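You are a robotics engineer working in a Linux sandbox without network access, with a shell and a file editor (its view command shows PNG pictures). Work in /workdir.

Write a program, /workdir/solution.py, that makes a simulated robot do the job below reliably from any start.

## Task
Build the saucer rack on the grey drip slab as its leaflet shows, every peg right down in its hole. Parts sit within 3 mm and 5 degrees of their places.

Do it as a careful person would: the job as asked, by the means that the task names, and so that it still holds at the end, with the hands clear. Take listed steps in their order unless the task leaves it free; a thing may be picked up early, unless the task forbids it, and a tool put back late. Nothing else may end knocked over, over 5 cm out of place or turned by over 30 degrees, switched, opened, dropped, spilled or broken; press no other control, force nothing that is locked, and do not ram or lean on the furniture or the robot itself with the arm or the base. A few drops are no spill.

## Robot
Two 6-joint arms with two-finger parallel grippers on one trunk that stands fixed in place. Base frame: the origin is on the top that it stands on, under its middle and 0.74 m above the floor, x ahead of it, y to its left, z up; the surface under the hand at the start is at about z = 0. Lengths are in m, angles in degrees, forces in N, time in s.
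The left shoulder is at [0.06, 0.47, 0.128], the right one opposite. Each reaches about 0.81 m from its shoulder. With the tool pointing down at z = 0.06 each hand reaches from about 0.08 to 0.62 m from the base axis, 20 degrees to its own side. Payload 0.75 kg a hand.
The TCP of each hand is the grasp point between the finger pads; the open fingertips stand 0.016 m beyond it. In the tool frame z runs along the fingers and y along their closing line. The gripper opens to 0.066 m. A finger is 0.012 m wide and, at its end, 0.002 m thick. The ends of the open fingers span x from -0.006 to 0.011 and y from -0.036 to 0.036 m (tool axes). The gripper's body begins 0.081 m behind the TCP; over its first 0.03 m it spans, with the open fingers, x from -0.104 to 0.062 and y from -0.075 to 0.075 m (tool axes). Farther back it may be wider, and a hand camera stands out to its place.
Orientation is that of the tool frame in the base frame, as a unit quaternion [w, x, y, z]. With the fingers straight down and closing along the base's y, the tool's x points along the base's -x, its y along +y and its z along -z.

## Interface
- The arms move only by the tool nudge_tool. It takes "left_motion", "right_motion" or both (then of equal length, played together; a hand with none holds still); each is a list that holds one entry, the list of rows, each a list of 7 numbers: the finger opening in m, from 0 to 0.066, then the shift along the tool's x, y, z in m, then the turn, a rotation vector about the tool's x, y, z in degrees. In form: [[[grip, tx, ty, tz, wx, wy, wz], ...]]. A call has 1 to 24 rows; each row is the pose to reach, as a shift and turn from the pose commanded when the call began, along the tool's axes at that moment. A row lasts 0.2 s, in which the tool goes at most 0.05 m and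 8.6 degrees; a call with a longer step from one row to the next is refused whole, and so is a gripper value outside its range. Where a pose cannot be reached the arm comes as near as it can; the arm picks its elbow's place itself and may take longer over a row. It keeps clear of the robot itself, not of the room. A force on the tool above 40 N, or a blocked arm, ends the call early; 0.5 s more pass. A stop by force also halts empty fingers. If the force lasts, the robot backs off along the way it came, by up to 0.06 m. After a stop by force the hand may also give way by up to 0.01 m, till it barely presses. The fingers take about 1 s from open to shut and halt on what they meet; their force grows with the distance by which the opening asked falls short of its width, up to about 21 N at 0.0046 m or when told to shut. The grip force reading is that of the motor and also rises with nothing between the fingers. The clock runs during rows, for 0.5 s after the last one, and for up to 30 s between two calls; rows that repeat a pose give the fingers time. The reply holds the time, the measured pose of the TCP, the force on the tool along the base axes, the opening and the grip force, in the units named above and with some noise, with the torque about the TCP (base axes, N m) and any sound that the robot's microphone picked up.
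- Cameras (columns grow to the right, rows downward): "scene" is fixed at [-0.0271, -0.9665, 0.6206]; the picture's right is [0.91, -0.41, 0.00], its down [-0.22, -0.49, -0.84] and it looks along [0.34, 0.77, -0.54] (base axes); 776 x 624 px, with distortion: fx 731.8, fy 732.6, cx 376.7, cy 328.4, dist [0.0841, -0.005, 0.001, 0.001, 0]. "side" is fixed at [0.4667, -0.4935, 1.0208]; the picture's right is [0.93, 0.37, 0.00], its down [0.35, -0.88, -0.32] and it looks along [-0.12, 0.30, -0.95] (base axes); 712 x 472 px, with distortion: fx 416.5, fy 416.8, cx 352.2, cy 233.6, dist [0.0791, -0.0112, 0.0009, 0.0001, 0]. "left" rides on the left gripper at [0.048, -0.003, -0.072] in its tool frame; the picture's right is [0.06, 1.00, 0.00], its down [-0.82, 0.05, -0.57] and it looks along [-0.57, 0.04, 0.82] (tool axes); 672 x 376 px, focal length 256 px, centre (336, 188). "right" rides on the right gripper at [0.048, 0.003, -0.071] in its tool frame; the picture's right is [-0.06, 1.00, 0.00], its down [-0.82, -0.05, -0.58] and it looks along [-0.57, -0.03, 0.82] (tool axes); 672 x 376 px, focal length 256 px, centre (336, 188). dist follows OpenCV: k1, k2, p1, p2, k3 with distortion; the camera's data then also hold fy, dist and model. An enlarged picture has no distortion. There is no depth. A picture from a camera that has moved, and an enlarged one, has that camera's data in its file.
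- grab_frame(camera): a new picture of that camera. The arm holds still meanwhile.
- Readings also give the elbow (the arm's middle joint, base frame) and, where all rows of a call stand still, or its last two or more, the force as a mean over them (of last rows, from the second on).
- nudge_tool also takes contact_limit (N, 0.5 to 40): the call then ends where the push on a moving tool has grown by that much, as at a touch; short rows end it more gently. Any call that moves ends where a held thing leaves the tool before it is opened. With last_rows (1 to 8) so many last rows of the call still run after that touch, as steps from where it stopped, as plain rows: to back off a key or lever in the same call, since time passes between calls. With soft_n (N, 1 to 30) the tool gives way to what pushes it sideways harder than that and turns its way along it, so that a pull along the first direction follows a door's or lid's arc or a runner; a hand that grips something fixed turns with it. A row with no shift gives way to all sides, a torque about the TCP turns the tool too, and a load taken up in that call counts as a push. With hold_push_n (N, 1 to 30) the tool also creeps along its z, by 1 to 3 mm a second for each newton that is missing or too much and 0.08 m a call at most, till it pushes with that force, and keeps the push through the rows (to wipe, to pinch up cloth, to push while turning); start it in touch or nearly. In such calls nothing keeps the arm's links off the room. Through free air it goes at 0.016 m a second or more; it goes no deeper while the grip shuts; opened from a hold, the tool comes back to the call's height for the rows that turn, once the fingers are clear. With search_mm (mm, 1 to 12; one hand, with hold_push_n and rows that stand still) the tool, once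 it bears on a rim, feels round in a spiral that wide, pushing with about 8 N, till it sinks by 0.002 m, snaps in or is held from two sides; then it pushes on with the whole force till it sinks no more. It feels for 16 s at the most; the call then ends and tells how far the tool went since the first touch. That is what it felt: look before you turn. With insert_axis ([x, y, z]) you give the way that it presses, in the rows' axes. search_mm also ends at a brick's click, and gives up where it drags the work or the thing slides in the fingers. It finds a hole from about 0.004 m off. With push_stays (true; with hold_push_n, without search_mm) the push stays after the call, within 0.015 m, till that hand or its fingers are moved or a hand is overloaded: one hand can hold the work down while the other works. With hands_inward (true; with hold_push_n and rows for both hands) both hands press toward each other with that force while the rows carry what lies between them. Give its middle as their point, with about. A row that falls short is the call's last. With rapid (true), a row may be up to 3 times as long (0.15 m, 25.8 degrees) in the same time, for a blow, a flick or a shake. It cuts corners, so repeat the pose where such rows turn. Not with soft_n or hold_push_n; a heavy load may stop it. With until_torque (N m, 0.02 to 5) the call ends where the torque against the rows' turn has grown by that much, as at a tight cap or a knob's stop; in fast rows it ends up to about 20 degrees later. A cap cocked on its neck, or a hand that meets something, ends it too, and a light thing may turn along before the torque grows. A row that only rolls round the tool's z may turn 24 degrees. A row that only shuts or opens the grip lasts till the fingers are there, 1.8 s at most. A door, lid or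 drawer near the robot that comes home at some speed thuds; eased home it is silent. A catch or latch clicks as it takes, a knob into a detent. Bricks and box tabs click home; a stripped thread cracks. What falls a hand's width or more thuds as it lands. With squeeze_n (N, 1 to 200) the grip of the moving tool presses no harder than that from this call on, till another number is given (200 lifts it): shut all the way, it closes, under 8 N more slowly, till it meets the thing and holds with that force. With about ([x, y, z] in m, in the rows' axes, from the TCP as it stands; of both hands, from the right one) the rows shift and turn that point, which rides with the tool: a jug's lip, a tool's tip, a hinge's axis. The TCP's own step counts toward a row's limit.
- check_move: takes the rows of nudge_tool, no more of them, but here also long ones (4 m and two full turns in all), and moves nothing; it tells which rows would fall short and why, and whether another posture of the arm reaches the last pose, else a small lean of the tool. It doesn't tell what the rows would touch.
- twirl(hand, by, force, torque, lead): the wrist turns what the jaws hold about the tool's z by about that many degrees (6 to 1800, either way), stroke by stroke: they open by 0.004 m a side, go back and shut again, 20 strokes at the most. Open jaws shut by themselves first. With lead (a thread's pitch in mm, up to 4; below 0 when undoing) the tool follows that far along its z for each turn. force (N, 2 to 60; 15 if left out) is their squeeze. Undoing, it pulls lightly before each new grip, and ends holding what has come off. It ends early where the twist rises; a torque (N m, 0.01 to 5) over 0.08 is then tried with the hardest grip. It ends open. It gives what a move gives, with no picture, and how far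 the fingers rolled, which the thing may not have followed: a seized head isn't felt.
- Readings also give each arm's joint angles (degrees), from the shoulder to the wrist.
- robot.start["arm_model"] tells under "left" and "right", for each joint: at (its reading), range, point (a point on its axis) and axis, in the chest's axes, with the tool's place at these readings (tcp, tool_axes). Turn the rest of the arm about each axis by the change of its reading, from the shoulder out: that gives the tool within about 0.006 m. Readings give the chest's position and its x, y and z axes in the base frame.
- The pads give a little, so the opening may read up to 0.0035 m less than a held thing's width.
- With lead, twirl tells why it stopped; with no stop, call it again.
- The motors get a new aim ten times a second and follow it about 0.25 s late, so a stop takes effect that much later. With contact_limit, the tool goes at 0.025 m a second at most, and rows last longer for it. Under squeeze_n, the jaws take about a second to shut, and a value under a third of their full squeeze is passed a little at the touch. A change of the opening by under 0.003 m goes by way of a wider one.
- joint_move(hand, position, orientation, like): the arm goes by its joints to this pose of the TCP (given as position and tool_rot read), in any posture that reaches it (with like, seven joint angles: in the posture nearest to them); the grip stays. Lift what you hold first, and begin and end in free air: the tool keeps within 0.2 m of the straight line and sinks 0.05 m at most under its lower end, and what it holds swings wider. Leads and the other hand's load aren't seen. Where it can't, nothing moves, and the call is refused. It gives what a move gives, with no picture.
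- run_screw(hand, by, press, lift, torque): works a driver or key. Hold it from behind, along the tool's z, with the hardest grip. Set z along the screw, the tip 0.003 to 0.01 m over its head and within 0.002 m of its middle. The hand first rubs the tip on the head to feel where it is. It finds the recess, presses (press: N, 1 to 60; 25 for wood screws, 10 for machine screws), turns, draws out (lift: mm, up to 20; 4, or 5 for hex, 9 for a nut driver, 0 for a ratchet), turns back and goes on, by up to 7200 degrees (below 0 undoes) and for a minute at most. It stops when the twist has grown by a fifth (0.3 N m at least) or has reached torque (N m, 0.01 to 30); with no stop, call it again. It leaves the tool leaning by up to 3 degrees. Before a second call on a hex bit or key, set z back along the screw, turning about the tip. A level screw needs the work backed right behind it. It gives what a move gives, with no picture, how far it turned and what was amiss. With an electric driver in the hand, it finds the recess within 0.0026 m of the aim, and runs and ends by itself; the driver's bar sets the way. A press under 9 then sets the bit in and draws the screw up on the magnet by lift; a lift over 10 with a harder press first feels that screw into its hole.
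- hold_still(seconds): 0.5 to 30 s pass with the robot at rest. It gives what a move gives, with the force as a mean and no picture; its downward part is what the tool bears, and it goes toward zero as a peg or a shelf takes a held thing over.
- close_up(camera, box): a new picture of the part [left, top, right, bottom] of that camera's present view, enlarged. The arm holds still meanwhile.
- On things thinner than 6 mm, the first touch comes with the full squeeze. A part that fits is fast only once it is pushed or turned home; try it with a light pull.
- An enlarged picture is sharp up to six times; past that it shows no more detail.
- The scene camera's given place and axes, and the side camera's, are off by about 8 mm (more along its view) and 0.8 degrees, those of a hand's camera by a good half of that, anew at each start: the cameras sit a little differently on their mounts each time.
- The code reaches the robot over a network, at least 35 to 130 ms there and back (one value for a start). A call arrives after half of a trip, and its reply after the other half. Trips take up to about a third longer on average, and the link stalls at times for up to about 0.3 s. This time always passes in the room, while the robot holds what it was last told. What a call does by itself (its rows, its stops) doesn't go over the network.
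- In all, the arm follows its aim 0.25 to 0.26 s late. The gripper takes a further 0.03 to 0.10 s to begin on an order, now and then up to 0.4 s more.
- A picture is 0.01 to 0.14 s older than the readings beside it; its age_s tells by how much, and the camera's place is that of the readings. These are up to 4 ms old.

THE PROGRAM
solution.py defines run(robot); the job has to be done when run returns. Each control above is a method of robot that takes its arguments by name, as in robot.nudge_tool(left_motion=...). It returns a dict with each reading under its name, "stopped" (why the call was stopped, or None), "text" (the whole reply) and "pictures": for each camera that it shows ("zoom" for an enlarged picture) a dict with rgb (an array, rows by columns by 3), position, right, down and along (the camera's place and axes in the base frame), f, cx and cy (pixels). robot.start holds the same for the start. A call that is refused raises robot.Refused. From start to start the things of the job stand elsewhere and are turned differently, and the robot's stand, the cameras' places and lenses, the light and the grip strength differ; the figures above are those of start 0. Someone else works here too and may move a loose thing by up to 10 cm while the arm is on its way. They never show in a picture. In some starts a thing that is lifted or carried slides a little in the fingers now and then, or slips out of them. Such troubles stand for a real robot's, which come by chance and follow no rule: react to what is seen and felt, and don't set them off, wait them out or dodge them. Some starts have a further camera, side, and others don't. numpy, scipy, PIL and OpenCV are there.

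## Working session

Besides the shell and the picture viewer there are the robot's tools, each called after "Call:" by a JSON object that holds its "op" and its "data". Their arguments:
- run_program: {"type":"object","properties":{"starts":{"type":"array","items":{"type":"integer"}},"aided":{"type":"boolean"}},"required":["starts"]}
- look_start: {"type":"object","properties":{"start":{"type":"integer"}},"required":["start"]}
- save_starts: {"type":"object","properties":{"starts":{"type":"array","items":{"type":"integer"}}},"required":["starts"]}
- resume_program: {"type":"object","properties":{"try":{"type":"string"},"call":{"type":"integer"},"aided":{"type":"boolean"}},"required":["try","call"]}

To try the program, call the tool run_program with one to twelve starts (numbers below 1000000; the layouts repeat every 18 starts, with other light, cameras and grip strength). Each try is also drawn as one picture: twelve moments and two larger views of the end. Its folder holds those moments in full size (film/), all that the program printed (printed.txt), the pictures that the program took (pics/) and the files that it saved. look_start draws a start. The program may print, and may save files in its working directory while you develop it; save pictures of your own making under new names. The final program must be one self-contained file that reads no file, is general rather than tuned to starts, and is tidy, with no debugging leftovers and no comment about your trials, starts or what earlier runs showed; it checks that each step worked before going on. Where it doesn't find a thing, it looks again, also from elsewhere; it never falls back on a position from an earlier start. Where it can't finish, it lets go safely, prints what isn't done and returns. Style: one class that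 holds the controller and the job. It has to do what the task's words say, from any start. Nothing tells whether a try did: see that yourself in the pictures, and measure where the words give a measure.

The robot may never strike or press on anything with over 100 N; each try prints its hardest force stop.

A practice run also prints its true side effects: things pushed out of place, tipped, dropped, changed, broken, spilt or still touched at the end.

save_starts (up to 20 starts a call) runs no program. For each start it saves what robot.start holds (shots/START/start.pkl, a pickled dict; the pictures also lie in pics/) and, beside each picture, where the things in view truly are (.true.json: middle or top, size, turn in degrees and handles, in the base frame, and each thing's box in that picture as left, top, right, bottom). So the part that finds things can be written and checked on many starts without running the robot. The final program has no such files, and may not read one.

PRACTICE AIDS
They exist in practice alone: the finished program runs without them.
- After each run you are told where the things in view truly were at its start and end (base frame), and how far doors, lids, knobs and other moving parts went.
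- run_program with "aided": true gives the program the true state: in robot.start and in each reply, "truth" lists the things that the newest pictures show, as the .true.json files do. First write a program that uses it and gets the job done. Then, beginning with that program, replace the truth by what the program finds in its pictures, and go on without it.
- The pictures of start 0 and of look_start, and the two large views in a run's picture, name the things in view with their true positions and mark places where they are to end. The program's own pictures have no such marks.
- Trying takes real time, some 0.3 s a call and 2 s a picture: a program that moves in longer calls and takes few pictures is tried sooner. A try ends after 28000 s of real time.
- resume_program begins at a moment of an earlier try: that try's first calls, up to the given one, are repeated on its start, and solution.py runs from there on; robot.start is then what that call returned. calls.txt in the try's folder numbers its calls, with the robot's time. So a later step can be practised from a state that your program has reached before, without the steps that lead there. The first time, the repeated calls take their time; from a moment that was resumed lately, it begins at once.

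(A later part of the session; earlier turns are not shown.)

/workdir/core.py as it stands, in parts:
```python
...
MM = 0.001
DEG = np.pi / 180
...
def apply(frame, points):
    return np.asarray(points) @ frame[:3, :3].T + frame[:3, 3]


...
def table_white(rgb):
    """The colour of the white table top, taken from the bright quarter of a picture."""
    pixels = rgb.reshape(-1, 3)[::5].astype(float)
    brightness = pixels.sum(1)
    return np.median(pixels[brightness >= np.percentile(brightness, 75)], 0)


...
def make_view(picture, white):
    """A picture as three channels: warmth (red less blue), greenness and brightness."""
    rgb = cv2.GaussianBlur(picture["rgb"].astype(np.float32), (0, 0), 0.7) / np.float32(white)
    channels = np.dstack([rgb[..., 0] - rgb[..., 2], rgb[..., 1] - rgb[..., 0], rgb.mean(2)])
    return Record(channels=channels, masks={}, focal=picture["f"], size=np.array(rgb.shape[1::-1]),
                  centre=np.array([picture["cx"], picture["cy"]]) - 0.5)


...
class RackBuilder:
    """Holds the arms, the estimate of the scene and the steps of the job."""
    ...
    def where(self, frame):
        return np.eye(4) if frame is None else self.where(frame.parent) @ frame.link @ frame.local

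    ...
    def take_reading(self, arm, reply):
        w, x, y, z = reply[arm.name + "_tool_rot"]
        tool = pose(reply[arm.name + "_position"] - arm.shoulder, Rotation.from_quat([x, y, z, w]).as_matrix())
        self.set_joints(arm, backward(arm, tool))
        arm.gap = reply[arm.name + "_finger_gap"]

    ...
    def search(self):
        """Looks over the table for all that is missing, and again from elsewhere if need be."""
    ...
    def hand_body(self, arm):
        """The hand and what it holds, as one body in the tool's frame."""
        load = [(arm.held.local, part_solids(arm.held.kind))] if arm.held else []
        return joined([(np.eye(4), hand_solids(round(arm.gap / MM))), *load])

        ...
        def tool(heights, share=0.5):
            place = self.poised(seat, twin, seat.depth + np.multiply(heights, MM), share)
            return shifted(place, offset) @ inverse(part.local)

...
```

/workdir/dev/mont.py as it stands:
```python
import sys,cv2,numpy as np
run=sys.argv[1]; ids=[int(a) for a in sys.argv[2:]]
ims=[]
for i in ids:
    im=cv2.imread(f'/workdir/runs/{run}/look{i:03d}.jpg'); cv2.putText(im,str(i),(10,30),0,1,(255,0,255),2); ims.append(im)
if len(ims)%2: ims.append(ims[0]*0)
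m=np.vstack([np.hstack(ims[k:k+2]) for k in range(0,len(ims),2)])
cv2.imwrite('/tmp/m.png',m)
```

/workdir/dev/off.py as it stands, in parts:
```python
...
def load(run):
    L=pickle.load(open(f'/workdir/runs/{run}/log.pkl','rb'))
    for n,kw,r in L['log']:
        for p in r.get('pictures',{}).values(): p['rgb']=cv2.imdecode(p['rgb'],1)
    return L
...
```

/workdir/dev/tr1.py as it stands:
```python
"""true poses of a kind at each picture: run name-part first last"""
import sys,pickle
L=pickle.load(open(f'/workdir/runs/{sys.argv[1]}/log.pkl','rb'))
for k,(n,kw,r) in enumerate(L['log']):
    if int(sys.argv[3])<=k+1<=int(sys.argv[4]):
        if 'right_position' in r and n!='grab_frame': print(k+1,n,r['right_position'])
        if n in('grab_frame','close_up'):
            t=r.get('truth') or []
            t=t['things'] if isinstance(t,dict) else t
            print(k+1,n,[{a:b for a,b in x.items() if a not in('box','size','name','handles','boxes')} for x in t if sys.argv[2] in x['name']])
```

```bash
cd /workdir/dev && (OMP_NUM_THREADS=1 python3 replay.py core011 011_start63 > /tmp/r63.txt 2>&1 &) ; (OMP_NUM_THREADS=1 python3 replay.py core011 011_start62 > /tmp/r62.txt 2>&1 &) ; cat > t1.py <<'E'
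from off import *
L=pickle.load(open('/workdir/runs/011_start63/log.pkl','rb'))
first=[r for n,kw,r in L['log'] if n=='grab_frame'][0]['pictures']['right']
white=table_white(cv2.imdecode(first['rgb'],1)); print(white)
p=dict(L['log'][466][2]['pictures']['right']); p['rgb']=cv2.imdecode(p['rgb'],1)
v=make_view(p,white); w,g,l=np.moveaxis(v.channels,2,0)
x,y=int((1514-1008)/1.5),int((906-564)/1.5)
print('hue'); print((w/l)[y-16:y+17:2,x-20:x+21:2]); print('light'); print(l[y-16:y+17:2,x-20:x+21:2])
E
python3 t1.py
```

```text
[170. 162. 153.]
hue
[[ 0.02  0.03  0.05  0.04  0.04  0.04  0.04  0.06  0.08  0.09  0.12  0.12  0.11  0.11  0.1   0.09  0.1   0.07  0.05  0.03  0.02]
 [ 0.04  0.05  0.05  0.05  0.05  0.06  0.06  0.07  0.08  0.1   0.11  0.11  0.11  0.12  0.12  0.11  0.09  0.07  0.05  0.03  0.02]
 [ 0.04  0.03  0.05  0.05  0.06  0.06  0.07  0.07  0.09  0.11  0.11  0.11  0.11  0.12  0.13  0.11  0.09  0.07  0.06  0.05  0.03]
 [ 0.02  0.03  0.05  0.06  0.06  0.05  0.08  0.08  0.05  0.03  0.03  0.04  0.08  0.12  0.14  0.11  0.1   0.08  0.07  0.06  0.03]
 [ 0.04  0.04  0.06  0.06  0.06  0.07  0.07  0.02 -0.01 -0.02 -0.02 -0.01 -0.    0.03  0.11  0.13  0.11  0.1   0.08  0.07  0.04]
 [ 0.05  0.05  0.07  0.07  0.05  0.06  0.   -0.02 -0.02 -0.01 -0.01 -0.01 -0.01 -0.01  0.02  0.11  0.12  0.1   0.07  0.06  0.04]
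 [ 0.06  0.05  0.07  0.08  0.07  0.04 -0.01 -0.02 -0.02 -0.02 -0.01 -0.01 -0.01 -0.01 -0.01  0.08  0.12  0.1   0.07  0.05  0.03]
 [ 0.07  0.07  0.07  0.07  0.06  0.01 -0.02 -0.02 -0.02 -0.02 -0.02 -0.01 -0.02 -0.03 -0.02  0.03  0.08  0.08  0.08  0.06  0.03]
 [ 0.07  0.07  0.08  0.09  0.07 -0.01 -0.05 -0.05 -0.03 -0.03 -0.03 -0.03 -0.03 -0.04 -0.05 -0.01  0.06  0.08  0.07  0.05  0.04]
 [ 0.09  0.08  0.08  0.1   0.08 -0.   -0.06 -0.08 -0.06 -0.05 -0.03 -0.03 -0.06 -0.08 -0.05  0.01  0.05  0.06  0.07  0.07  0.03]
 [ 0.08  0.09  0.09  0.09  0.08  0.02 -0.06 -0.07 -0.07 -0.07 -0.08 -0.08 -0.08 -0.08 -0.05  0.    0.08  0.07  0.07  0.07  0.05]
 [ 0.09  0.09  0.1   0.11  0.09  0.04 -0.03 -0.06 -0.05 -0.07 -0.08 -0.07 -0.08 -0.07 -0.02  0.05  0.08  0.09  0.07  0.06  0.04]
 [ 0.1   0.1   0.1   0.09  0.1   0.07  0.03  0.01 -0.02 -0.05 -0.06 -0.06 -0.05 -0.    0.05  0.1   0.1   0.1   0.08  0.06  0.04]
 [ 0.09  0.09  0.11  0.11  0.1   0.09  0.07  0.08  0.06  0.03  0.02  0.03  0.05  0.09  0.13  0.12  0.12  0.11  0.08  0.06  0.05]
 [ 0.11  0.1   0.11  0.1   0.12  0.11  0.11  0.12  0.11  0.11  0.12  0.13  0.14  0.15  0.14  0.13  0.14  0.1   0.08  0.06  0.06]
 [ 0.12  0.12  0.11  0.11  0.13  0.13  0.13  0.12  0.13  0.14  0.15  0.16  0.14  0.14  0.13  0.13  0.12  0.11  0.09  0.07  0.07]
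 [ 0.12  0.12  0.11  0.1   0.12  0.14  0.14  0.14  0.14  0.14  0.15  0.15  0.15  0.16  0.14  0.13  0.12  0.12  0.09  0.08  0.07]]
light
[[0.31 0.3  0.31 0.32 0.31 0.31 0.31 0.32 0.32 0.33 0.33 0.33 0.33 0.33 0.32 0.32 0.32 0.31 0.31 0.31 0.3 ]
 [0.3  0.3  0.31 0.32 0.32 0.32 0.32 0.32 0.32 0.33 0.33 0.33 0.33 0.33 0.33 0.32 0.33 0.32 0.31 0.31 0.3 ]
 [0.3  0.31 0.32 0.32 0.32 0.32 0.32 0.33 0.32 0.32 0.32 0.33 0.33 0.33 0.33 0.33 0.33 0.32 0.31 0.31 0.3 ]
 [0.31 0.31 0.32 0.32 0.32 0.32 0.32 0.33 0.39 0.48 0.51 0.5  0.4  0.34 0.33 0.34 0.33 0.32 0.31 0.3  0.31]
 [0.31 0.31 0.31 0.32 0.32 0.32 0.36 0.56 0.75 0.81 0.82 0.82 0.76 0.57 0.37 0.33 0.32 0.32 0.32 0.31 0.31]
 [0.31 0.32 0.32 0.32 0.32 0.33 0.57 0.81 0.84 0.84 0.83 0.83 0.84 0.81 0.58 0.35 0.33 0.33 0.32 0.31 0.31]
 [0.31 0.32 0.32 0.32 0.32 0.33 0.58 0.82 0.83 0.82 0.82 0.82 0.82 0.82 0.65 0.35 0.32 0.32 0.32 0.31 0.31]
 [0.31 0.32 0.33 0.32 0.32 0.32 0.39 0.64 0.81 0.82 0.81 0.81 0.81 0.73 0.48 0.33 0.32 0.32 0.31 0.31 0.31]
 [0.31 0.32 0.32 0.33 0.32 0.33 0.33 0.37 0.52 0.68 0.72 0.7  0.59 0.44 0.34 0.34 0.33 0.32 0.32 0.31 0.31]
 [0.32 0.33 0.33 0.33 0.32 0.32 0.33 0.32 0.31 0.34 0.35 0.34 0.32 0.31 0.33 0.33 0.32 0.32 0.32 0.31 0.31]
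 [0.32 0.32 0.33 0.33 0.33 0.31 0.32 0.32 0.31 0.3  0.3  0.3  0.31 0.31 0.32 0.32 0.32 0.32 0.31 0.31 0.31]
 [0.32 0.32 0.33 0.33 0.33 0.32 0.31 0.31 0.31 0.31 0.31 0.31 0.3  0.3  0.31 0.32 0.33 0.32 0.32 0.32 0.31]
 [0.33 0.33 0.33 0.33 0.33 0.33 0.32 0.31 0.31 0.3  0.3  0.3  0.3  0.3  0.32 0.33 0.33 0.32 0.32 0.32 0.31]
 [0.33 0.33 0.33 0.33 0.34 0.33 0.33 0.33 0.32 0.31 0.31 0.31 0.32 0.33 0.33 0.33 0.34 0.32 0.32 0.32 0.32]
 [0.33 0.34 0.33 0.33 0.33 0.33 0.34 0.33 0.34 0.34 0.34 0.34 0.34 0.34 0.34 0.33 0.33 0.33 0.32 0.32 0.31]
 [0.33 0.34 0.34 0.34 0.33 0.33 0.34 0.34 0.34 0.34 0.34 0.34 0.35 0.34 0.34 0.34 0.33 0.32 0.32 0.32 0.32]
 [0.34 0.34 0.33 0.33 0.34 0.34 0.34 0.34 0.34 0.34 0.35 0.35 0.34 0.34 0.34 0.34 0.33 0.33 0.32 0.32 0.32]]
```

```bash
cd /workdir && for r in 54 55 57 58 60 62 63 66; do echo "== $r"; awk '/PICK/{pk=$0} /HELD/{h=$0} / (travel|go|PUSH) /{mv=$0} /JUMP/{sub(/real.*/,"",pk); print NR": " substr(pk,13,60); print "      " substr(mv,13,90); print "      " substr(h,13,75); print "      " substr($0,13,80); getline; print "      " substr($0,13,75)}' runs/011_start$r/trace.txt | sed 's/   */ /g'; done | head -150; cat /tmp/r63.txt /tmp/r62.txt
```

```text
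== 54
445: PICK right tall peg#14 [246.3 58.9 5.9] pitch 0 [0.0 0.0 78
 travel right [334.2 -74.3 158.0] err [0.7 1.3 -2.6] gap 8.4
 look118 HELD 0.97/135 d[-0.1 -0.1 -0.0 -0.0 0.1 -0.0] sd[0.2 0.2 0.4 
 slip gain 15.8 [-4.0 -0.0 -4.0 -0.0 -14.0 0.0] JUMP
 look118 HELD 0.53/98 d[-9.3 1.5 -1.8 0.8 5.3 -0.0] sd[1.0 0.2 1.0 0.1
525: PICK right tall peg#12 [385.2 46.6 6.0] pitch 18 [0.0 0.0 7
 travel right [251.0 -77.0 154.9] err [0.6 -0.6 1.6] gap 8.4
 look144 HELD 0.96/111 d[-0.2 -0.2 -0.2 -0.1 0.1 -0.0] sd[0.2 0.2 0.3 
 slip gain 5.6 [-4.0 -0.0 19.0 0.0 -14.0 0.0] JUMP
 look144 HELD 0.32/92 d[-15.8 -0.1 7.7 -0.1 9.4 -0.1] sd[1.0 0.2 0.9 0
== 55
583: PICK right tall peg#14 [369.1 79.8 5.8] pitch 25 [0.0 0.0 7
 travel right [254.8 -241.5 154.2] err [-1.5 -1.9 -2.3] gap 8.5
 look173 HELD 0.98/123 d[-0.0 0.0 -0.3 0.0 0.1 0.0] sd[0.2 0.2 0.2 0.1
 slip gain 5.5 [-6.0 -0.0 24.0 0.0 -14.0 0.0] JUMP
 look173 HELD 0.36/97 d[-16.0 -0.6 1.9 -0.4 7.6 0.0] sd[0.9 0.2 1.1 0.
== 57
== 58
547: PICK right tall peg#13 [419.7 54.9 6.0] pitch 25 [0.0 0.0 7
 travel right [257.0 -79.8 153.7] err [0.6 -1.5 2.6] gap 8.4
 look153 HELD 0.95/121 d[-0.2 -0.1 -0.2 -0.1 0.2 -0.0] sd[0.2 0.2 0.2 
 slip gain 5.5 [0.0 -0.0 24.0 0.0 -14.0 0.0] JUMP
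 look153 HELD 0.64/101 d[-16.3 0.1 -0.0 -0.1 7.7 -0.0] sd[0.7 0.2 1.4 
== 60
== 62
540: PICK right tall peg#14 [271.0 85.1 5.9] pitch 10 [0.0 0.0 7
 PUSH z111 err [1.6 0.7 5.3] [0.4 -0.3 0.1] F [0.9 1.5 11.3] gap 9.0
 look156 HELD 0.39/117 d[-0.8 -1.3 -0.0 -0.8 0.5 -0.1] sd[0.6 0.2 0.3 
 slip gain 14.6 [0.0 -0.0 3.0 -0.0 12.0 0.0] JUMP
 look156 HELD 0.85/95 d[8.4 -1.5 1.3 -1.2 -5.7 -0.2] sd[1.2 0.2 0.5 0.
622: PICK right tall peg#16 [355.3 60.7 5.9] pitch 18 [0.0 0.0 7
 PUSH z115 err [3.0 1.3 4.6] [0.3 -0.9 0.3] F [0.9 -0.7 13.6] gap 9.0
 look185 HELD 0.07/119 d[-0.0 -0.0 -0.0 0.0 -0.0 0.0] sd[0.7 0.3 0.4 0
 slip gain 33.8 [-0.0 -0.0 3.0 -0.0 14.0 0.0] JUMP
 look185 HELD 0.81/98 d[8.3 -3.1 2.4 -2.0 -5.8 -0.4] sd[1.4 0.2 0.3 0.
629: PICK right tall peg#16 [355.3 60.7 5.9] pitch 18 [0.0 0.0 7
 go z158 err [-1.7 -2.9 1.3] [-0.1 -0.3 0.0] F [-0.3 -1.2 -2.3] gap 8.6
 look187 HELD 0.11/124 d[-0.0 -0.0 -0.0 -0.0 0.0 -0.0] sd[0.9 0.3 0.5 
 slip gain 46.8 [0.0 -0.0 -3.0 -0.0 -14.0 0.0] JUMP
 look187 HELD 0.57/125 d[-9.8 1.9 -2.4 1.4 7.7 0.4] sd[0.6 0.2 0.5 0.1
634: PICK right tall peg#16 [355.3 60.7 5.9] pitch 18 [0.0 0.0 7
 travel right [251.2 -241.5 157.1] err [-0.8 -0.4 -1.3] gap 8.6
 look189 HELD 0.83/132 d[-2.5 0.5 -0.6 0.4 1.9 0.1] sd[0.4 0.2 0.3 0.1
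 slip gain 6.5 [0.0 0.0 1.0 0.0 3.0 -0.0] JUMP
 look189 HELD 0.95/136 d[-0.8 0.5 0.9 0.3 -0.4 0.0] sd[0.2 0.2 0.3 0.1
== 63
599: PICK right tall peg#16 [360.4 49.2 5.8] pitch 18 [0.0 0.0 7
 PUSH z114 err [3.1 0.8 4.2] [0.3 -0.8 0.5] F [0.5 -0.1 13.0] gap 9.1
 look174 HELD 0.09/101 d[-0.0 -0.0 -0.0 0.0 0.0 -0.0] sd[0.7 0.3 0.5 0
 slip gain 26.3 [2.0 -0.0 5.0 -0.0 13.0 0.0] JUMP
 look174 HELD 0.80/80 d[5.2 -4.2 3.7 -2.9 -2.7 -0.5] sd[1.9 0.2 0.4 0.
604: PICK right tall peg#16 [360.4 49.2 5.8] pitch 18 [0.0 0.0 7
 PUSH z100 err [1.4 -1.7 1.9] [0.2 -0.3 0.0] F [2.1 1.8 1.0] gap 8.6
 look176 HELD 0.00/75 d[-0.0 0.0 0.0 0.0 -0.0 0.0] sd[1.2 0.3 0.5 0.2 
 slip gain 27.4 [2.0 0.0 22.0 -0.0 2.0 0.0] JUMP
 look176 HELD 0.49/55 d[-3.0 1.5 0.2 0.8 0.8 0.2] sd[2.7 0.4 1.5 0.3 1
644: PICK right bar#12 [195.2 -460.4 -0.1] pitch -25 [0.0 0.0 7.
 travel right [280.5 -27.2 175.8] err [0.1 -0.3 -6.3] gap 17.0
 look183 HELD 0.05/103 d[-0.0 0.0 -0.0 0.0 0.0 -0.0] sd[0.3 0.2 0.4 0.
 slip gain 52.9 [-4.0 -0.0 3.0 -0.0 -14.0 -0.0] JUMP
 look183 HELD 0.79/112 d[0.6 -0.2 4.8 -0.9 -5.8 1.0] sd[0.2 0.2 0.2 0.
== 66
```

```bash
cd /workdir && python3 dev/mont.py 011_start63 172 174 175 176 177 178 && cd dev && python3 tr1.py 011_start63 "tall peg" 403 419 | sed -E "s/\{'centre': \[0\.[0-9]+, -0\.0[0-9]+[^}]*\}//g" | cut -c1-330
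```

```text
403 nudge_tool [0.236, -0.2395, 0.134]
404 grab_frame [{'centre': [0.241, -0.246, 0.099], 'yaw': 54.0, 'tilt': 1, 'foot_top_z': [0.043, 0.155]}, , {'centre': [0.32, -0.243, 0.068], 'yaw': 15.0, 'tilt': 0, 'foot_top_z': [0.012, 0.124]}, ]
405 close_up [{'centre': [0.241, -0.246, 0.099], 'yaw': 54.0, 'tilt': 1, 'foot_top_z': [0.043, 0.155]}, , {'centre': [0.32, -0.243, 0.068], 'yaw': 15.0, 'tilt': 0, 'foot_top_z': [0.012, 0.124]}, ]
406 nudge_tool [0.2352, -0.2368, 0.1241]
407 nudge_tool [0.2352, -0.2389, 0.1289]
408 nudge_tool [0.237, -0.2386, 0.1249]
409 nudge_tool [0.2363, -0.2406, 0.1242]
410 nudge_tool [0.2393, -0.2374, 0.1196]
411 grab_frame [{'centre': [0.243, -0.245, 0.086], 'yaw': 53.0, 'tilt': 4, 'foot_top_z': [0.029, 0.142]}, , {'centre': [0.32, -0.243, 0.068], 'yaw': 15.0, 'tilt': 0, 'foot_top_z': [0.012, 0.124]}, ]
412 close_up [{'centre': [0.243, -0.245, 0.086], 'yaw': 52.0, 'tilt': 4, 'foot_top_z': [0.029, 0.142]}, , {'centre': [0.32, -0.243, 0.068], 'yaw': 15.0, 'tilt': 0, 'foot_top_z': [0.012, 0.124]}, ]
413 nudge_tool [0.2332, -0.2397, 0.1039]
414 grab_frame [{'centre': [0.24, -0.245, 0.071], 'yaw': 47.0, 'tilt': 3, 'foot_top_z': [0.014, 0.127]}, , {'centre': [0.32, -0.243, 0.068], 'yaw': 15.0, 'tilt': 0, 'foot_top_z': [0.012, 0.124]}, ]
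415 close_up [{'centre': [0.24, -0.245, 0.07], 'yaw': 47.0, 'tilt': 3, 'foot_top_z': [0.014, 0.127]}, , {'centre': [0.32, -0.243, 0.068], 'yaw': 15.0, 'tilt': 0, 'foot_top_z': [0.012, 0.124]}, ]
416 nudge_tool [0.2273, -0.2361, 0.122]
417 nudge_tool [0.2264, -0.2361, 0.1219]
418 nudge_tool [0.227, -0.2366, 0.169]
419 grab_frame [{'centre': [0.24, -0.244, 0.068], 'yaw': 45.0, 'tilt': 0, 'foot_top_z': [0.012, 0.124]}, , {'centre': [0.32, -0.243, 0.068], 'yaw': 15.0, 'tilt': 0, 'foot_top_z': [0.012, 0.124]}, ]
```

View /tmp/m.png

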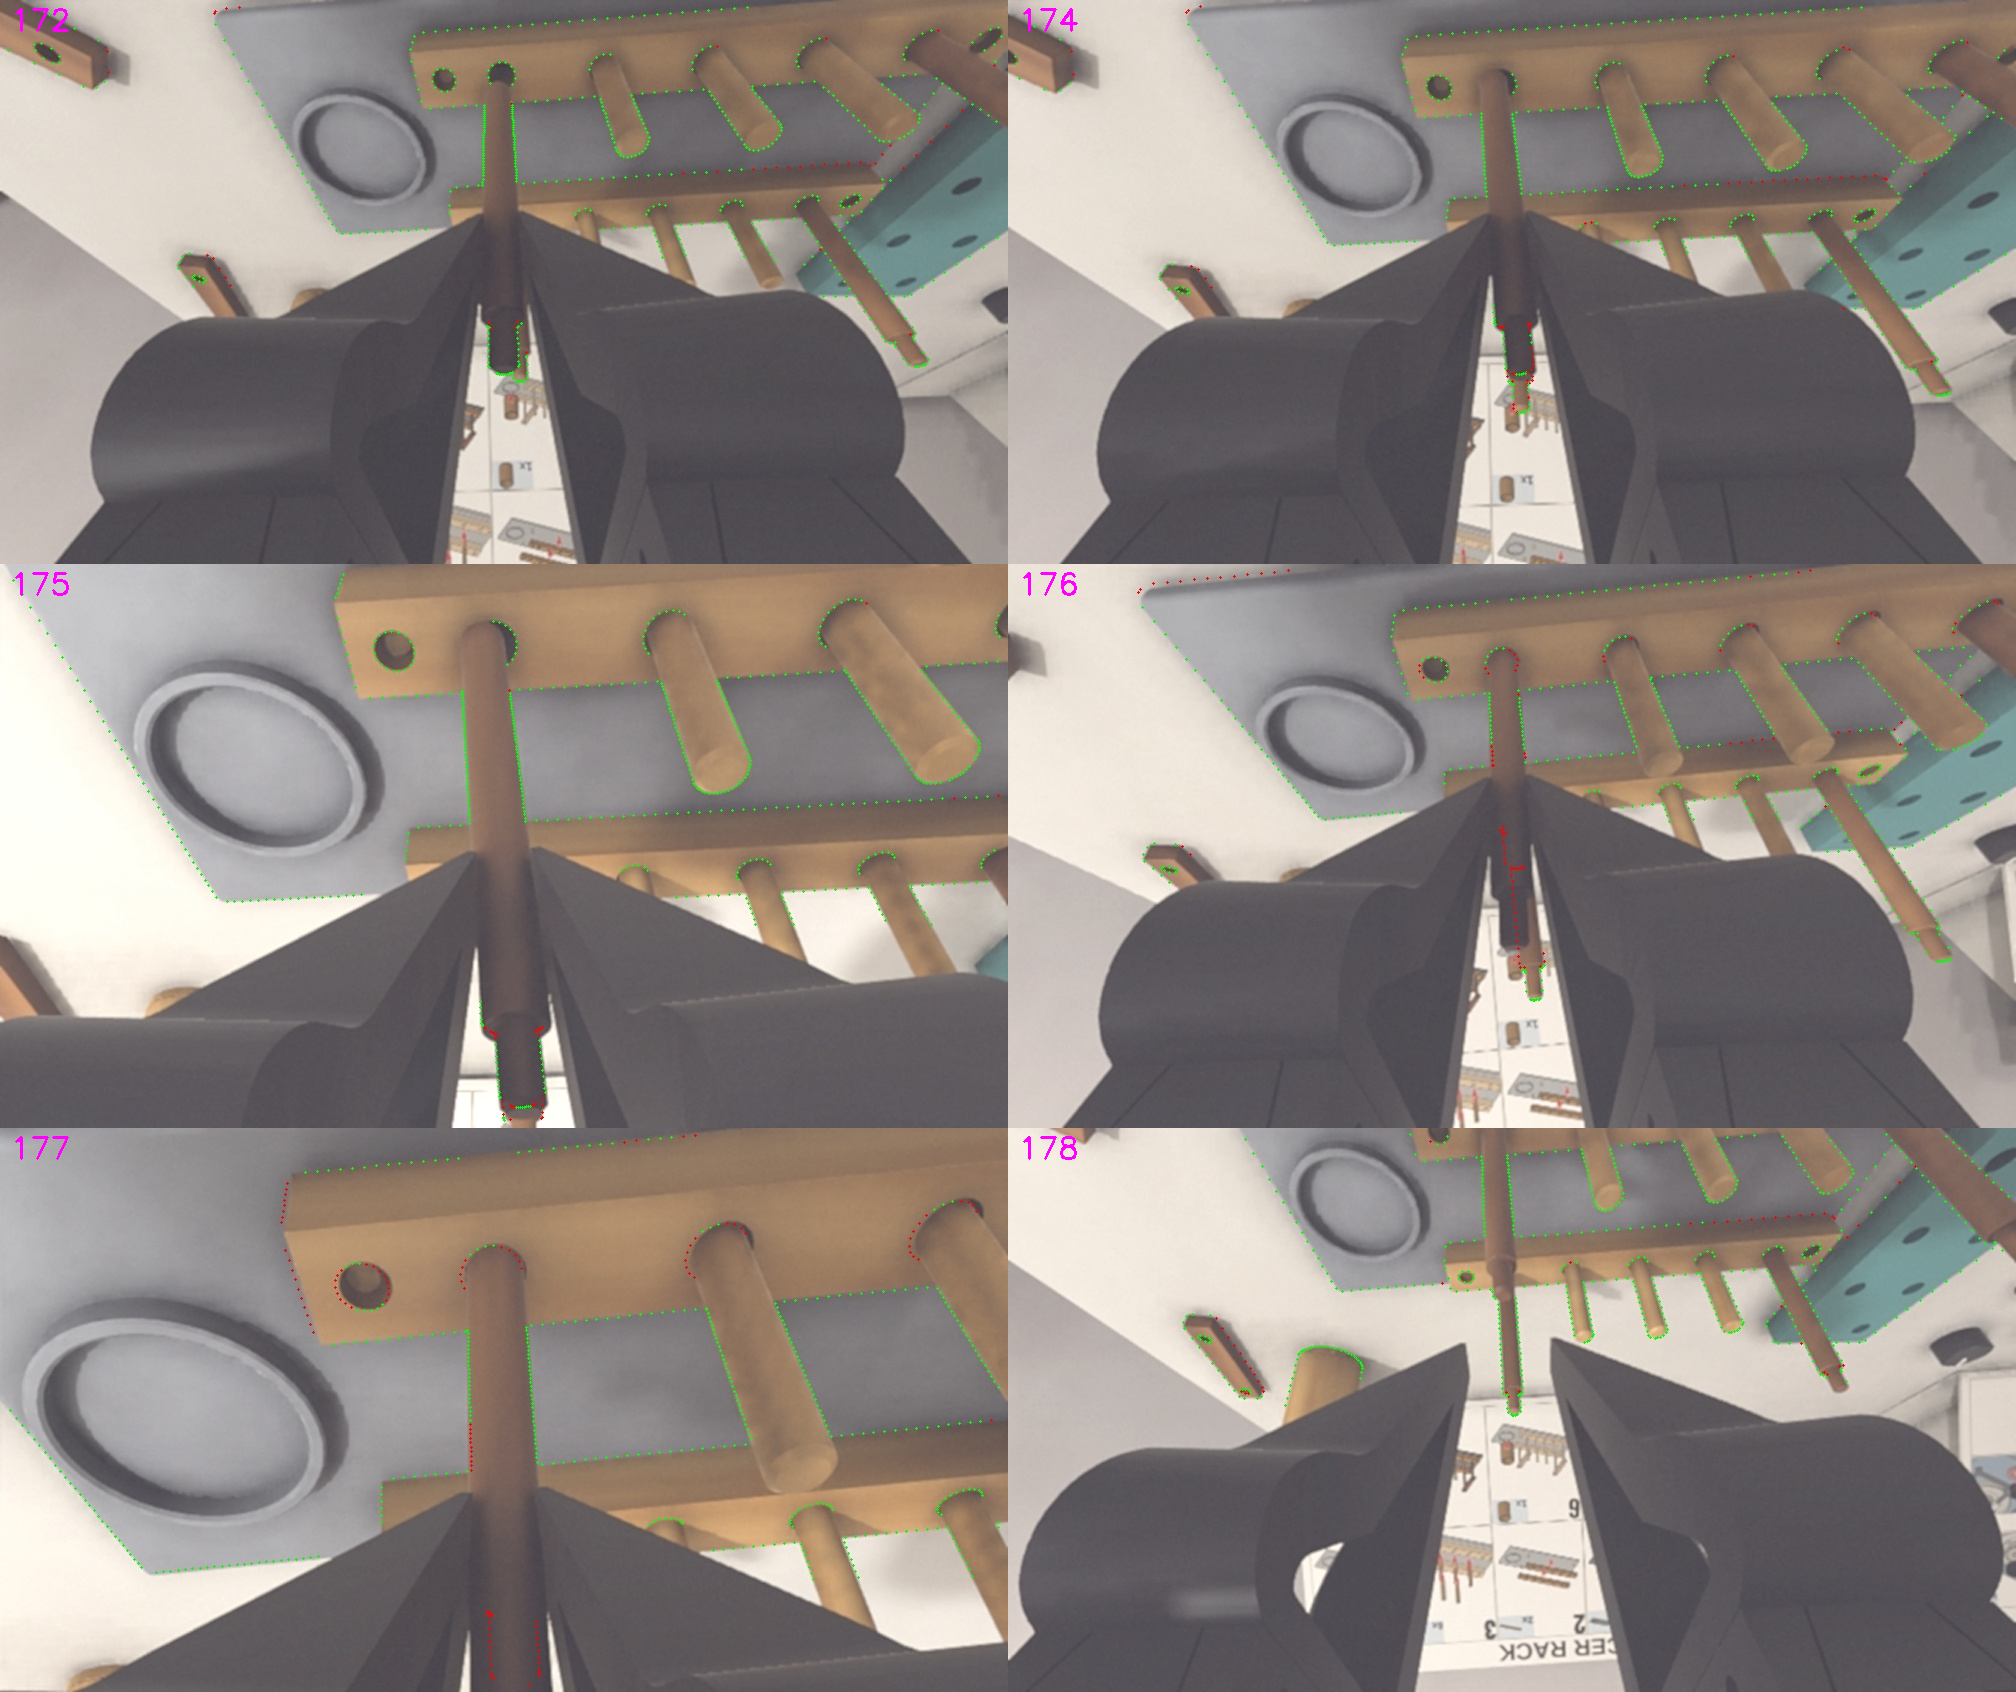

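```bash
cd /workdir/dev && cat > t2.py <<'E'
import re,glob,sys,numpy as np
rows=[]
for f in sorted(glob.glob('/workdir/runs/'+sys.argv[1]+'_*/trace.txt')):
    kind=None; gos=[]; first=None; push=None
    for ln in open(f):
        m=re.search(r'PLACE \w+ (.+?) (\S+) \[',ln)
        if m: kind=m[1]; gos=[]; first=None
        if 'HELD' in ln and first is None: gos=[]
        m=re.search(r' (go|PUSH) z(\d+) err \[(\S+) (\S+) (\S+)\] \[(\S+) (\S+) (\S+)\] F \[(\S+) (\S+) (\S+)\]',ln)
        if m:
            v=np.array(m.groups()[2:],float)
            if m[1]=='go' and first is None: gos.append(v)
            if m[1]=='PUSH' and first is None and gos: first=(list(gos),v)
        m=re.search(r'insert (True|False)',ln)
        if m and first:
            rows.append((f.split('/')[3],kind,m[1]=='True',*first)); first=None; gos=[]
def foot(v,kind):
    L={'short peg':0.066,'tall peg':0.088}.get(kind,0)
    return v[:2]+np.cross(np.radians(v[3:6]),[0,0,-L*1e3])[:2]
for kind in ('rail','short peg','tall peg','bar','cup'):
    R=[r for r in rows if r[1]==kind]; print(kind,len(R),'fail',sum(not r[2] for r in R),'moves',np.bincount([len(r[3]) for r in R]))
    for r in R:
        e=np.linalg.norm(foot(r[3][-1],kind))
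        if not r[2] or e>1.0: print('  ',r[0],r[2],len(r[3]),'left',round(e,1),'z',r[3][-1][2],'after',foot(r[4],kind).round(1),r[4][2],'Fz',r[4][8])
E
python3 t2.py 011; cat /tmp/r6*.txt
```

```text
rail 16 fail 0 moves [ 0  3  3  0 10]
   011_start55 True 4 left 2.1 z -0.9 after [-0.4  0.7] -0.6 Fz 0.7
   011_start57 True 4 left 1.1 z 1.1 after [-0.4  0.4] 0.9 Fz 1.2
   011_start58 True 4 left 1.6 z -1.1 after [0.2 0.4] -0.2 Fz 0.2
   011_start62 True 4 left 1.3 z -0.6 after [-0.2  0.1] -1.0 Fz 1.0
   011_start63 True 4 left 1.9 z 1.8 after [-0.4  0.1] -0.4 Fz 0.5
   011_start63 True 4 left 1.4 z 0.0 after [-0.6 -0.3] 0.1 Fz 0.1
short peg 57 fail 7 moves [ 0 15  8  4 30]
   011_start54 True 4 left 1.7 z -1.2 after [-0.8  0.8] -0.8 Fz 0.9
   011_start54 False 4 left 0.9 z -0.6 after [0.5 0.5] 4.6 Fz 8.6
   011_start54 True 4 left 1.2 z -1.2 after [0.3 0.1] -0.4 Fz 1.8
   011_start55 False 4 left 1.9 z 0.5 after [1.  1.5] 4.6 Fz 8.4
   011_start55 False 4 left 0.4 z -0.4 after [1.1 1.2] 4.0 Fz 9.3
   011_start57 True 4 left 1.5 z -0.2 after [-0.6 -0.1] -0.2 Fz 2.3
   011_start57 False 4 left 2.2 z 0.2 after [3.4 2.8] 5.5 Fz 11.3
   011_start58 True 4 left 1.8 z -0.5 after [0.1 0. ] -0.6 Fz 1.5
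   011_start60 True 4 left 1.3 z -1.3 after [ 0.7 -0.2] -0.0 Fz 1.0
   011_start60 True 4 left 1.1 z -0.3 after [ 0.  -0.3] 0.4 Fz 2.1
   011_start62 True 4 left 2.1 z -1.5 after [-0.2  0.8] -2.7 Fz 1.2
   011_start62 False 4 left 0.7 z -1.1 after [1.2 1.5] 4.8 Fz 7.9
   011_start62 False 4 left 0.7 z -0.7 after [2.8 3.5] 5.8 Fz 12.1
   011_start62 True 4 left 1.5 z 0.5 after [-0.1  0.1] 1.1 Fz 1.5
   011_start63 True 4 left 1.5 z -1.1 after [0.5 0.2] 0.5 Fz 2.5
   011_start63 False 4 left 0.7 z 0.9 after [2.4 1.2] 4.2 Fz 7.7
   011_start66 True 4 left 1.2 z 2.7 after [-0.1  0.3] 0.4 Fz 0.8
   011_start66 True 4 left 1.5 z -0.1 after [ 0.2 -0.6] -0.8 Fz 1.8
   011_start66 True 4 left 1.2 z 1.0 after [0.7 0.3] 1.9 Fz 1.5
tall peg 40 fail 8 moves [ 0 11  4  4 21]
   011_start54 True 4 left 1.0 z 0.6 after [ 0.9 -0.4] -0.4 Fz 1.1
   011_start55 False 4 left 1.2 z 2.8 after [5.8 2. ] 6.3 Fz 11.3
   011_start57 False 4 left 1.9 z 0.3 after [0.8 4.7] 5.7 Fz 6.2
   011_start57 True 4 left 1.5 z -0.5 after [0.1 0.6] -1.2 Fz 2.2
   011_start58 True 4 left 2.1 z -0.9 after [-0.2  0.3] 0.4 Fz 2.5
   011_start58 True 4 left 1.6 z 0.6 after [0. 0.] 0.3 Fz 1.9
   011_start60 False 3 left 0.6 z 0.3 after [1.5 3.1] 4.7 Fz 10.2
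   011_start62 True 4 left 1.6 z -0.3 after [-1.  -0.9] 1.6 Fz 1.9
   011_start62 False 4 left 3.1 z -1.4 after [2.1 1.3] 5.3 Fz 11.3
   011_start62 False 4 left 1.5 z 0.7 after [0.8 0.6] 5.0 Fz 5.8
   011_start62 False 4 left 1.9 z -1.0 after [4.4 1.8] 4.6 Fz 13.6
   011_start62 False 3 left 0.1 z -0.4 after [4.7 2.7] 5.3 Fz 11.0
   011_start63 True 4 left 2.9 z -1.3 after [ 0.7 -0.6] 1.9 Fz 2.1
   011_start63 True 4 left 3.1 z -0.2 after [4.3 1.3] 4.2 Fz 13.0
   011_start66 False 4 left 1.5 z 0.8 after [2.5 3.5] 5.5 Fz 11.3
bar 43 fail 3 moves [ 0  3  5  2 12  4  6  3  8]
   011_start54 False 2 left 0.4 z 0.2 after [-0.5 -0.1] 0.7 Fz 1.7
   011_start57 False 4 left 1.2 z 1.5 after [-0.3  0. ] 0.7 Fz 1.1
   011_start57 False 4 left 1.2 z -0.5 after [1.2 1.3] -1.0 Fz 1.1
   011_start58 True 4 left 1.0 z -0.1 after [0.1 0.5] -1.4 Fz 1.9
   011_start63 True 7 left 1.2 z 0.0 after [1.2 1.4] 3.0 Fz 7.1
   011_start63 True 6 left 1.3 z 0.6 after [0.7 2.2] 2.8 Fz 11.0
   011_start63 True 8 left 1.1 z 0.0 after [1.1 1. ] 2.5 Fz 10.4
cup 8 fail 1 moves [0 1 1 3 3]
   011_start62 False 1 left 0.8 z -0.2 after [ 0.4 -0.3] 5.3 Fz 15.5
   011_start66 True 4 left 1.2 z 0.3 after [-0.7 -1. ] 0.7 Fz 2.1
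```

```bash
cd /workdir/dev && cat > t1.py <<'E'
from off import *
L=pickle.load(open('/workdir/runs/011_start63/log.pkl','rb'))
b=RackBuilder(Record(start=L['start'])); arm=b.right
x,y,_=arm.shoulder
for c in (421,426,428,433,435,437):
    r=L['log'][c-1][2]; b.take_reading(arm,r); hand=b.hand_body(arm); tool=b.where(arm)
    P=apply(tool,hand.points); d=np.linalg.norm(P[:,:2]-(x,y),axis=1); k=d.argmin()
    print(c,'nearest to axis',d[k].round(3),'at z',P[k,2].round(3),'tool pt',(hand.points[k]/MM).round(), 'joints',(arm.joints/DEG).round(), 'tcp r',np.linalg.norm(tool[:2,3]-(x,y)).round(3))
E
python3 t1.py; cat plan2.py; cat /tmp/r6*.txt
```

```text
421 nearest to axis 0.084 at z 0.198 tool pt [  22.   76. -130.] joints [  5. -36. 153.  -1.  62. -41.] tcp r 0.141
426 nearest to axis 0.066 at z 0.161 tool pt [-108.  -26.  -80.] joints [ 13. -28. 151.  -7.  65. 151.] tcp r 0.14
428 nearest to axis 0.066 at z 0.16 tool pt [-108.  -26.  -80.] joints [ 13. -28. 151.  -7.  65. 151.] tcp r 0.14
433 nearest to axis 0.108 at z 0.144 tool pt [ 66.  16. -62.] joints [ 22. -14. 144. -13.  73. -17.] tcp r 0.146
435 nearest to axis 0.107 at z 0.129 tool pt [ 66.  16. -62.] joints [ 22. -13. 146. -13.  69. -17.] tcp r 0.146
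437 nearest to axis 0.108 at z 0.1 tool pt [ 66.  16. -62.] joints [ 22.  -7. 148. -14.  61. -15.] tcp r 0.147
from off import *
KIND={'peg rail':'rail','handle bar':'bar','teaspoon holder':'cup','short peg':'short peg','tall peg':'tall peg'}
def world(n):
    s=pickle.load(open(f'/workdir/shots/{n}/start.pkl','rb')); b=RackBuilder(Record(start=s)); tr=truth(n)
    sl=[t['centre'][1] for t in tr if t['name']=='drip slab']; y=sl[0] if sl else -0.25 if n in(2,5) else -0.2
    b.slab=b.new_part('slab',None,flat(0.281,y,0,-90*DEG),ON_TABLE); b.new_part('pins',b.slab,np.eye(4),np.zeros(6))
    b.seats=[new_seat(k,b.slab,l,HANDLING[k].depth,b.slab.local[:3,1] if 'peg' in k else None) for k,l in leaflet_steps()]
    P=np.array([t['centre'][:2] for t in tr if t['name'].endswith(' peg')]); yaw=[t['yaw'] for t in tr if t['name']=='tall peg'][0]
    h=b.new_part('holder',None,flat(*P.mean(0),0,(yaw+90)*DEG),ON_TABLE)
    for t in tr:
        if t['name'] in KIND:
            k=KIND[t['name']]
            if 'peg' in k:
                l=apply(inverse(b.where(h)),t['centre']); b.new_part(k,h,flat(l[0],l[1],0.006),SEATED)
            else: b.new_part(k,None,flat(*t['centre'][:2],0,t['yaw']*DEG),ON_TABLE)
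    lo=-0.3 if n==7 else -0.36 if n==12 else -0.42; hi=0.06; x0=0.53
    b.cards=[solid(np.array([(x,y,z) for y in (lo,hi) for z in (0,.28) for x in (x0+z*.577,.9)]))]
    b.bare=1.0*((CELLS[...,0]<0.53)&(CELLS[...,1]<0.15)&(CELLS[...,1]>-0.6))
    for p in b.parts: b.bare*=beyond_footprint(p.kind,apply(inverse(b.where(p)),CELLS))>0.004
    return b
def stub(b,out):
    def follow(arm,legs,speed=1,free=True):
        b.set_joints(arm,legs[-1][-1]); out.append('' if speed==1 else '!slow')
    b.follow=follow; b.ready_left=lambda:None; pl=b.plan
    def plan(*a):
        r=pl(*a); last.append(r); return r
    b.plan=plan; last=[]
    def pick(arm,p,twin,hold):
        cost=[m.cost for m in last if getattr(m,'hold',None) is hold and m.part is p][0]; last.clear()
        arm.gap=opening(p.kind); T=b.where(p)@twin@hold
        b.travel(arm,shifted(T,0.045*UP)); b.set_joints(arm,b.joints_for(arm,shifted(T,0.03*UP)))
        b.attach(p,arm,inverse(hold),SEATED); arm.held=p; arm.gap=HANDLING[p.kind].width*MM
        out.append(f"{'LEFT:' if arm is b.left else ''}{p.kind[0]}{cost:.1f}/p{np.arcsin(hold[0,2])/DEG:.0f}/{(apply(hold,PAD)/MM)[[0,2]].round().astype(int).tolist()} ".replace(', ',','))
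    def place(arm,seat):
        p=arm.held; goal=b.place_of(seat)
        g=b.best_turn(arm,p.kind,[goal@t for t in twins(p.kind)],inverse(p.local),b.room(p),seat.facing)[1]
        b.travel(arm,shifted(g@inverse(p.local),0.045*UP)); arm.held=None; b.attach(p,seat.parent,seat.local,SEATED)
        if seat.parent is not b.slab: out.append(f'->rest{goal[:2,3]} ')
    b.pick,b.place=pick,place
if __name__=='__main__':
  for n in map(int,sys.argv[1:]):
    b=world(n); t0=time.time(); out=[]; stub(b,out)
    for k in range(20):
        e=b.empty_seats()
        if not e: break
        try: b.park(b.left); b.fill(e[0])
        except (RuntimeError,LookupError) as x: out.append(f'\n FAIL {x!r}'); break
    print(n,f'{time.time()-t0:.0f}s',b.missing(),''.join(out),flush=True)
```

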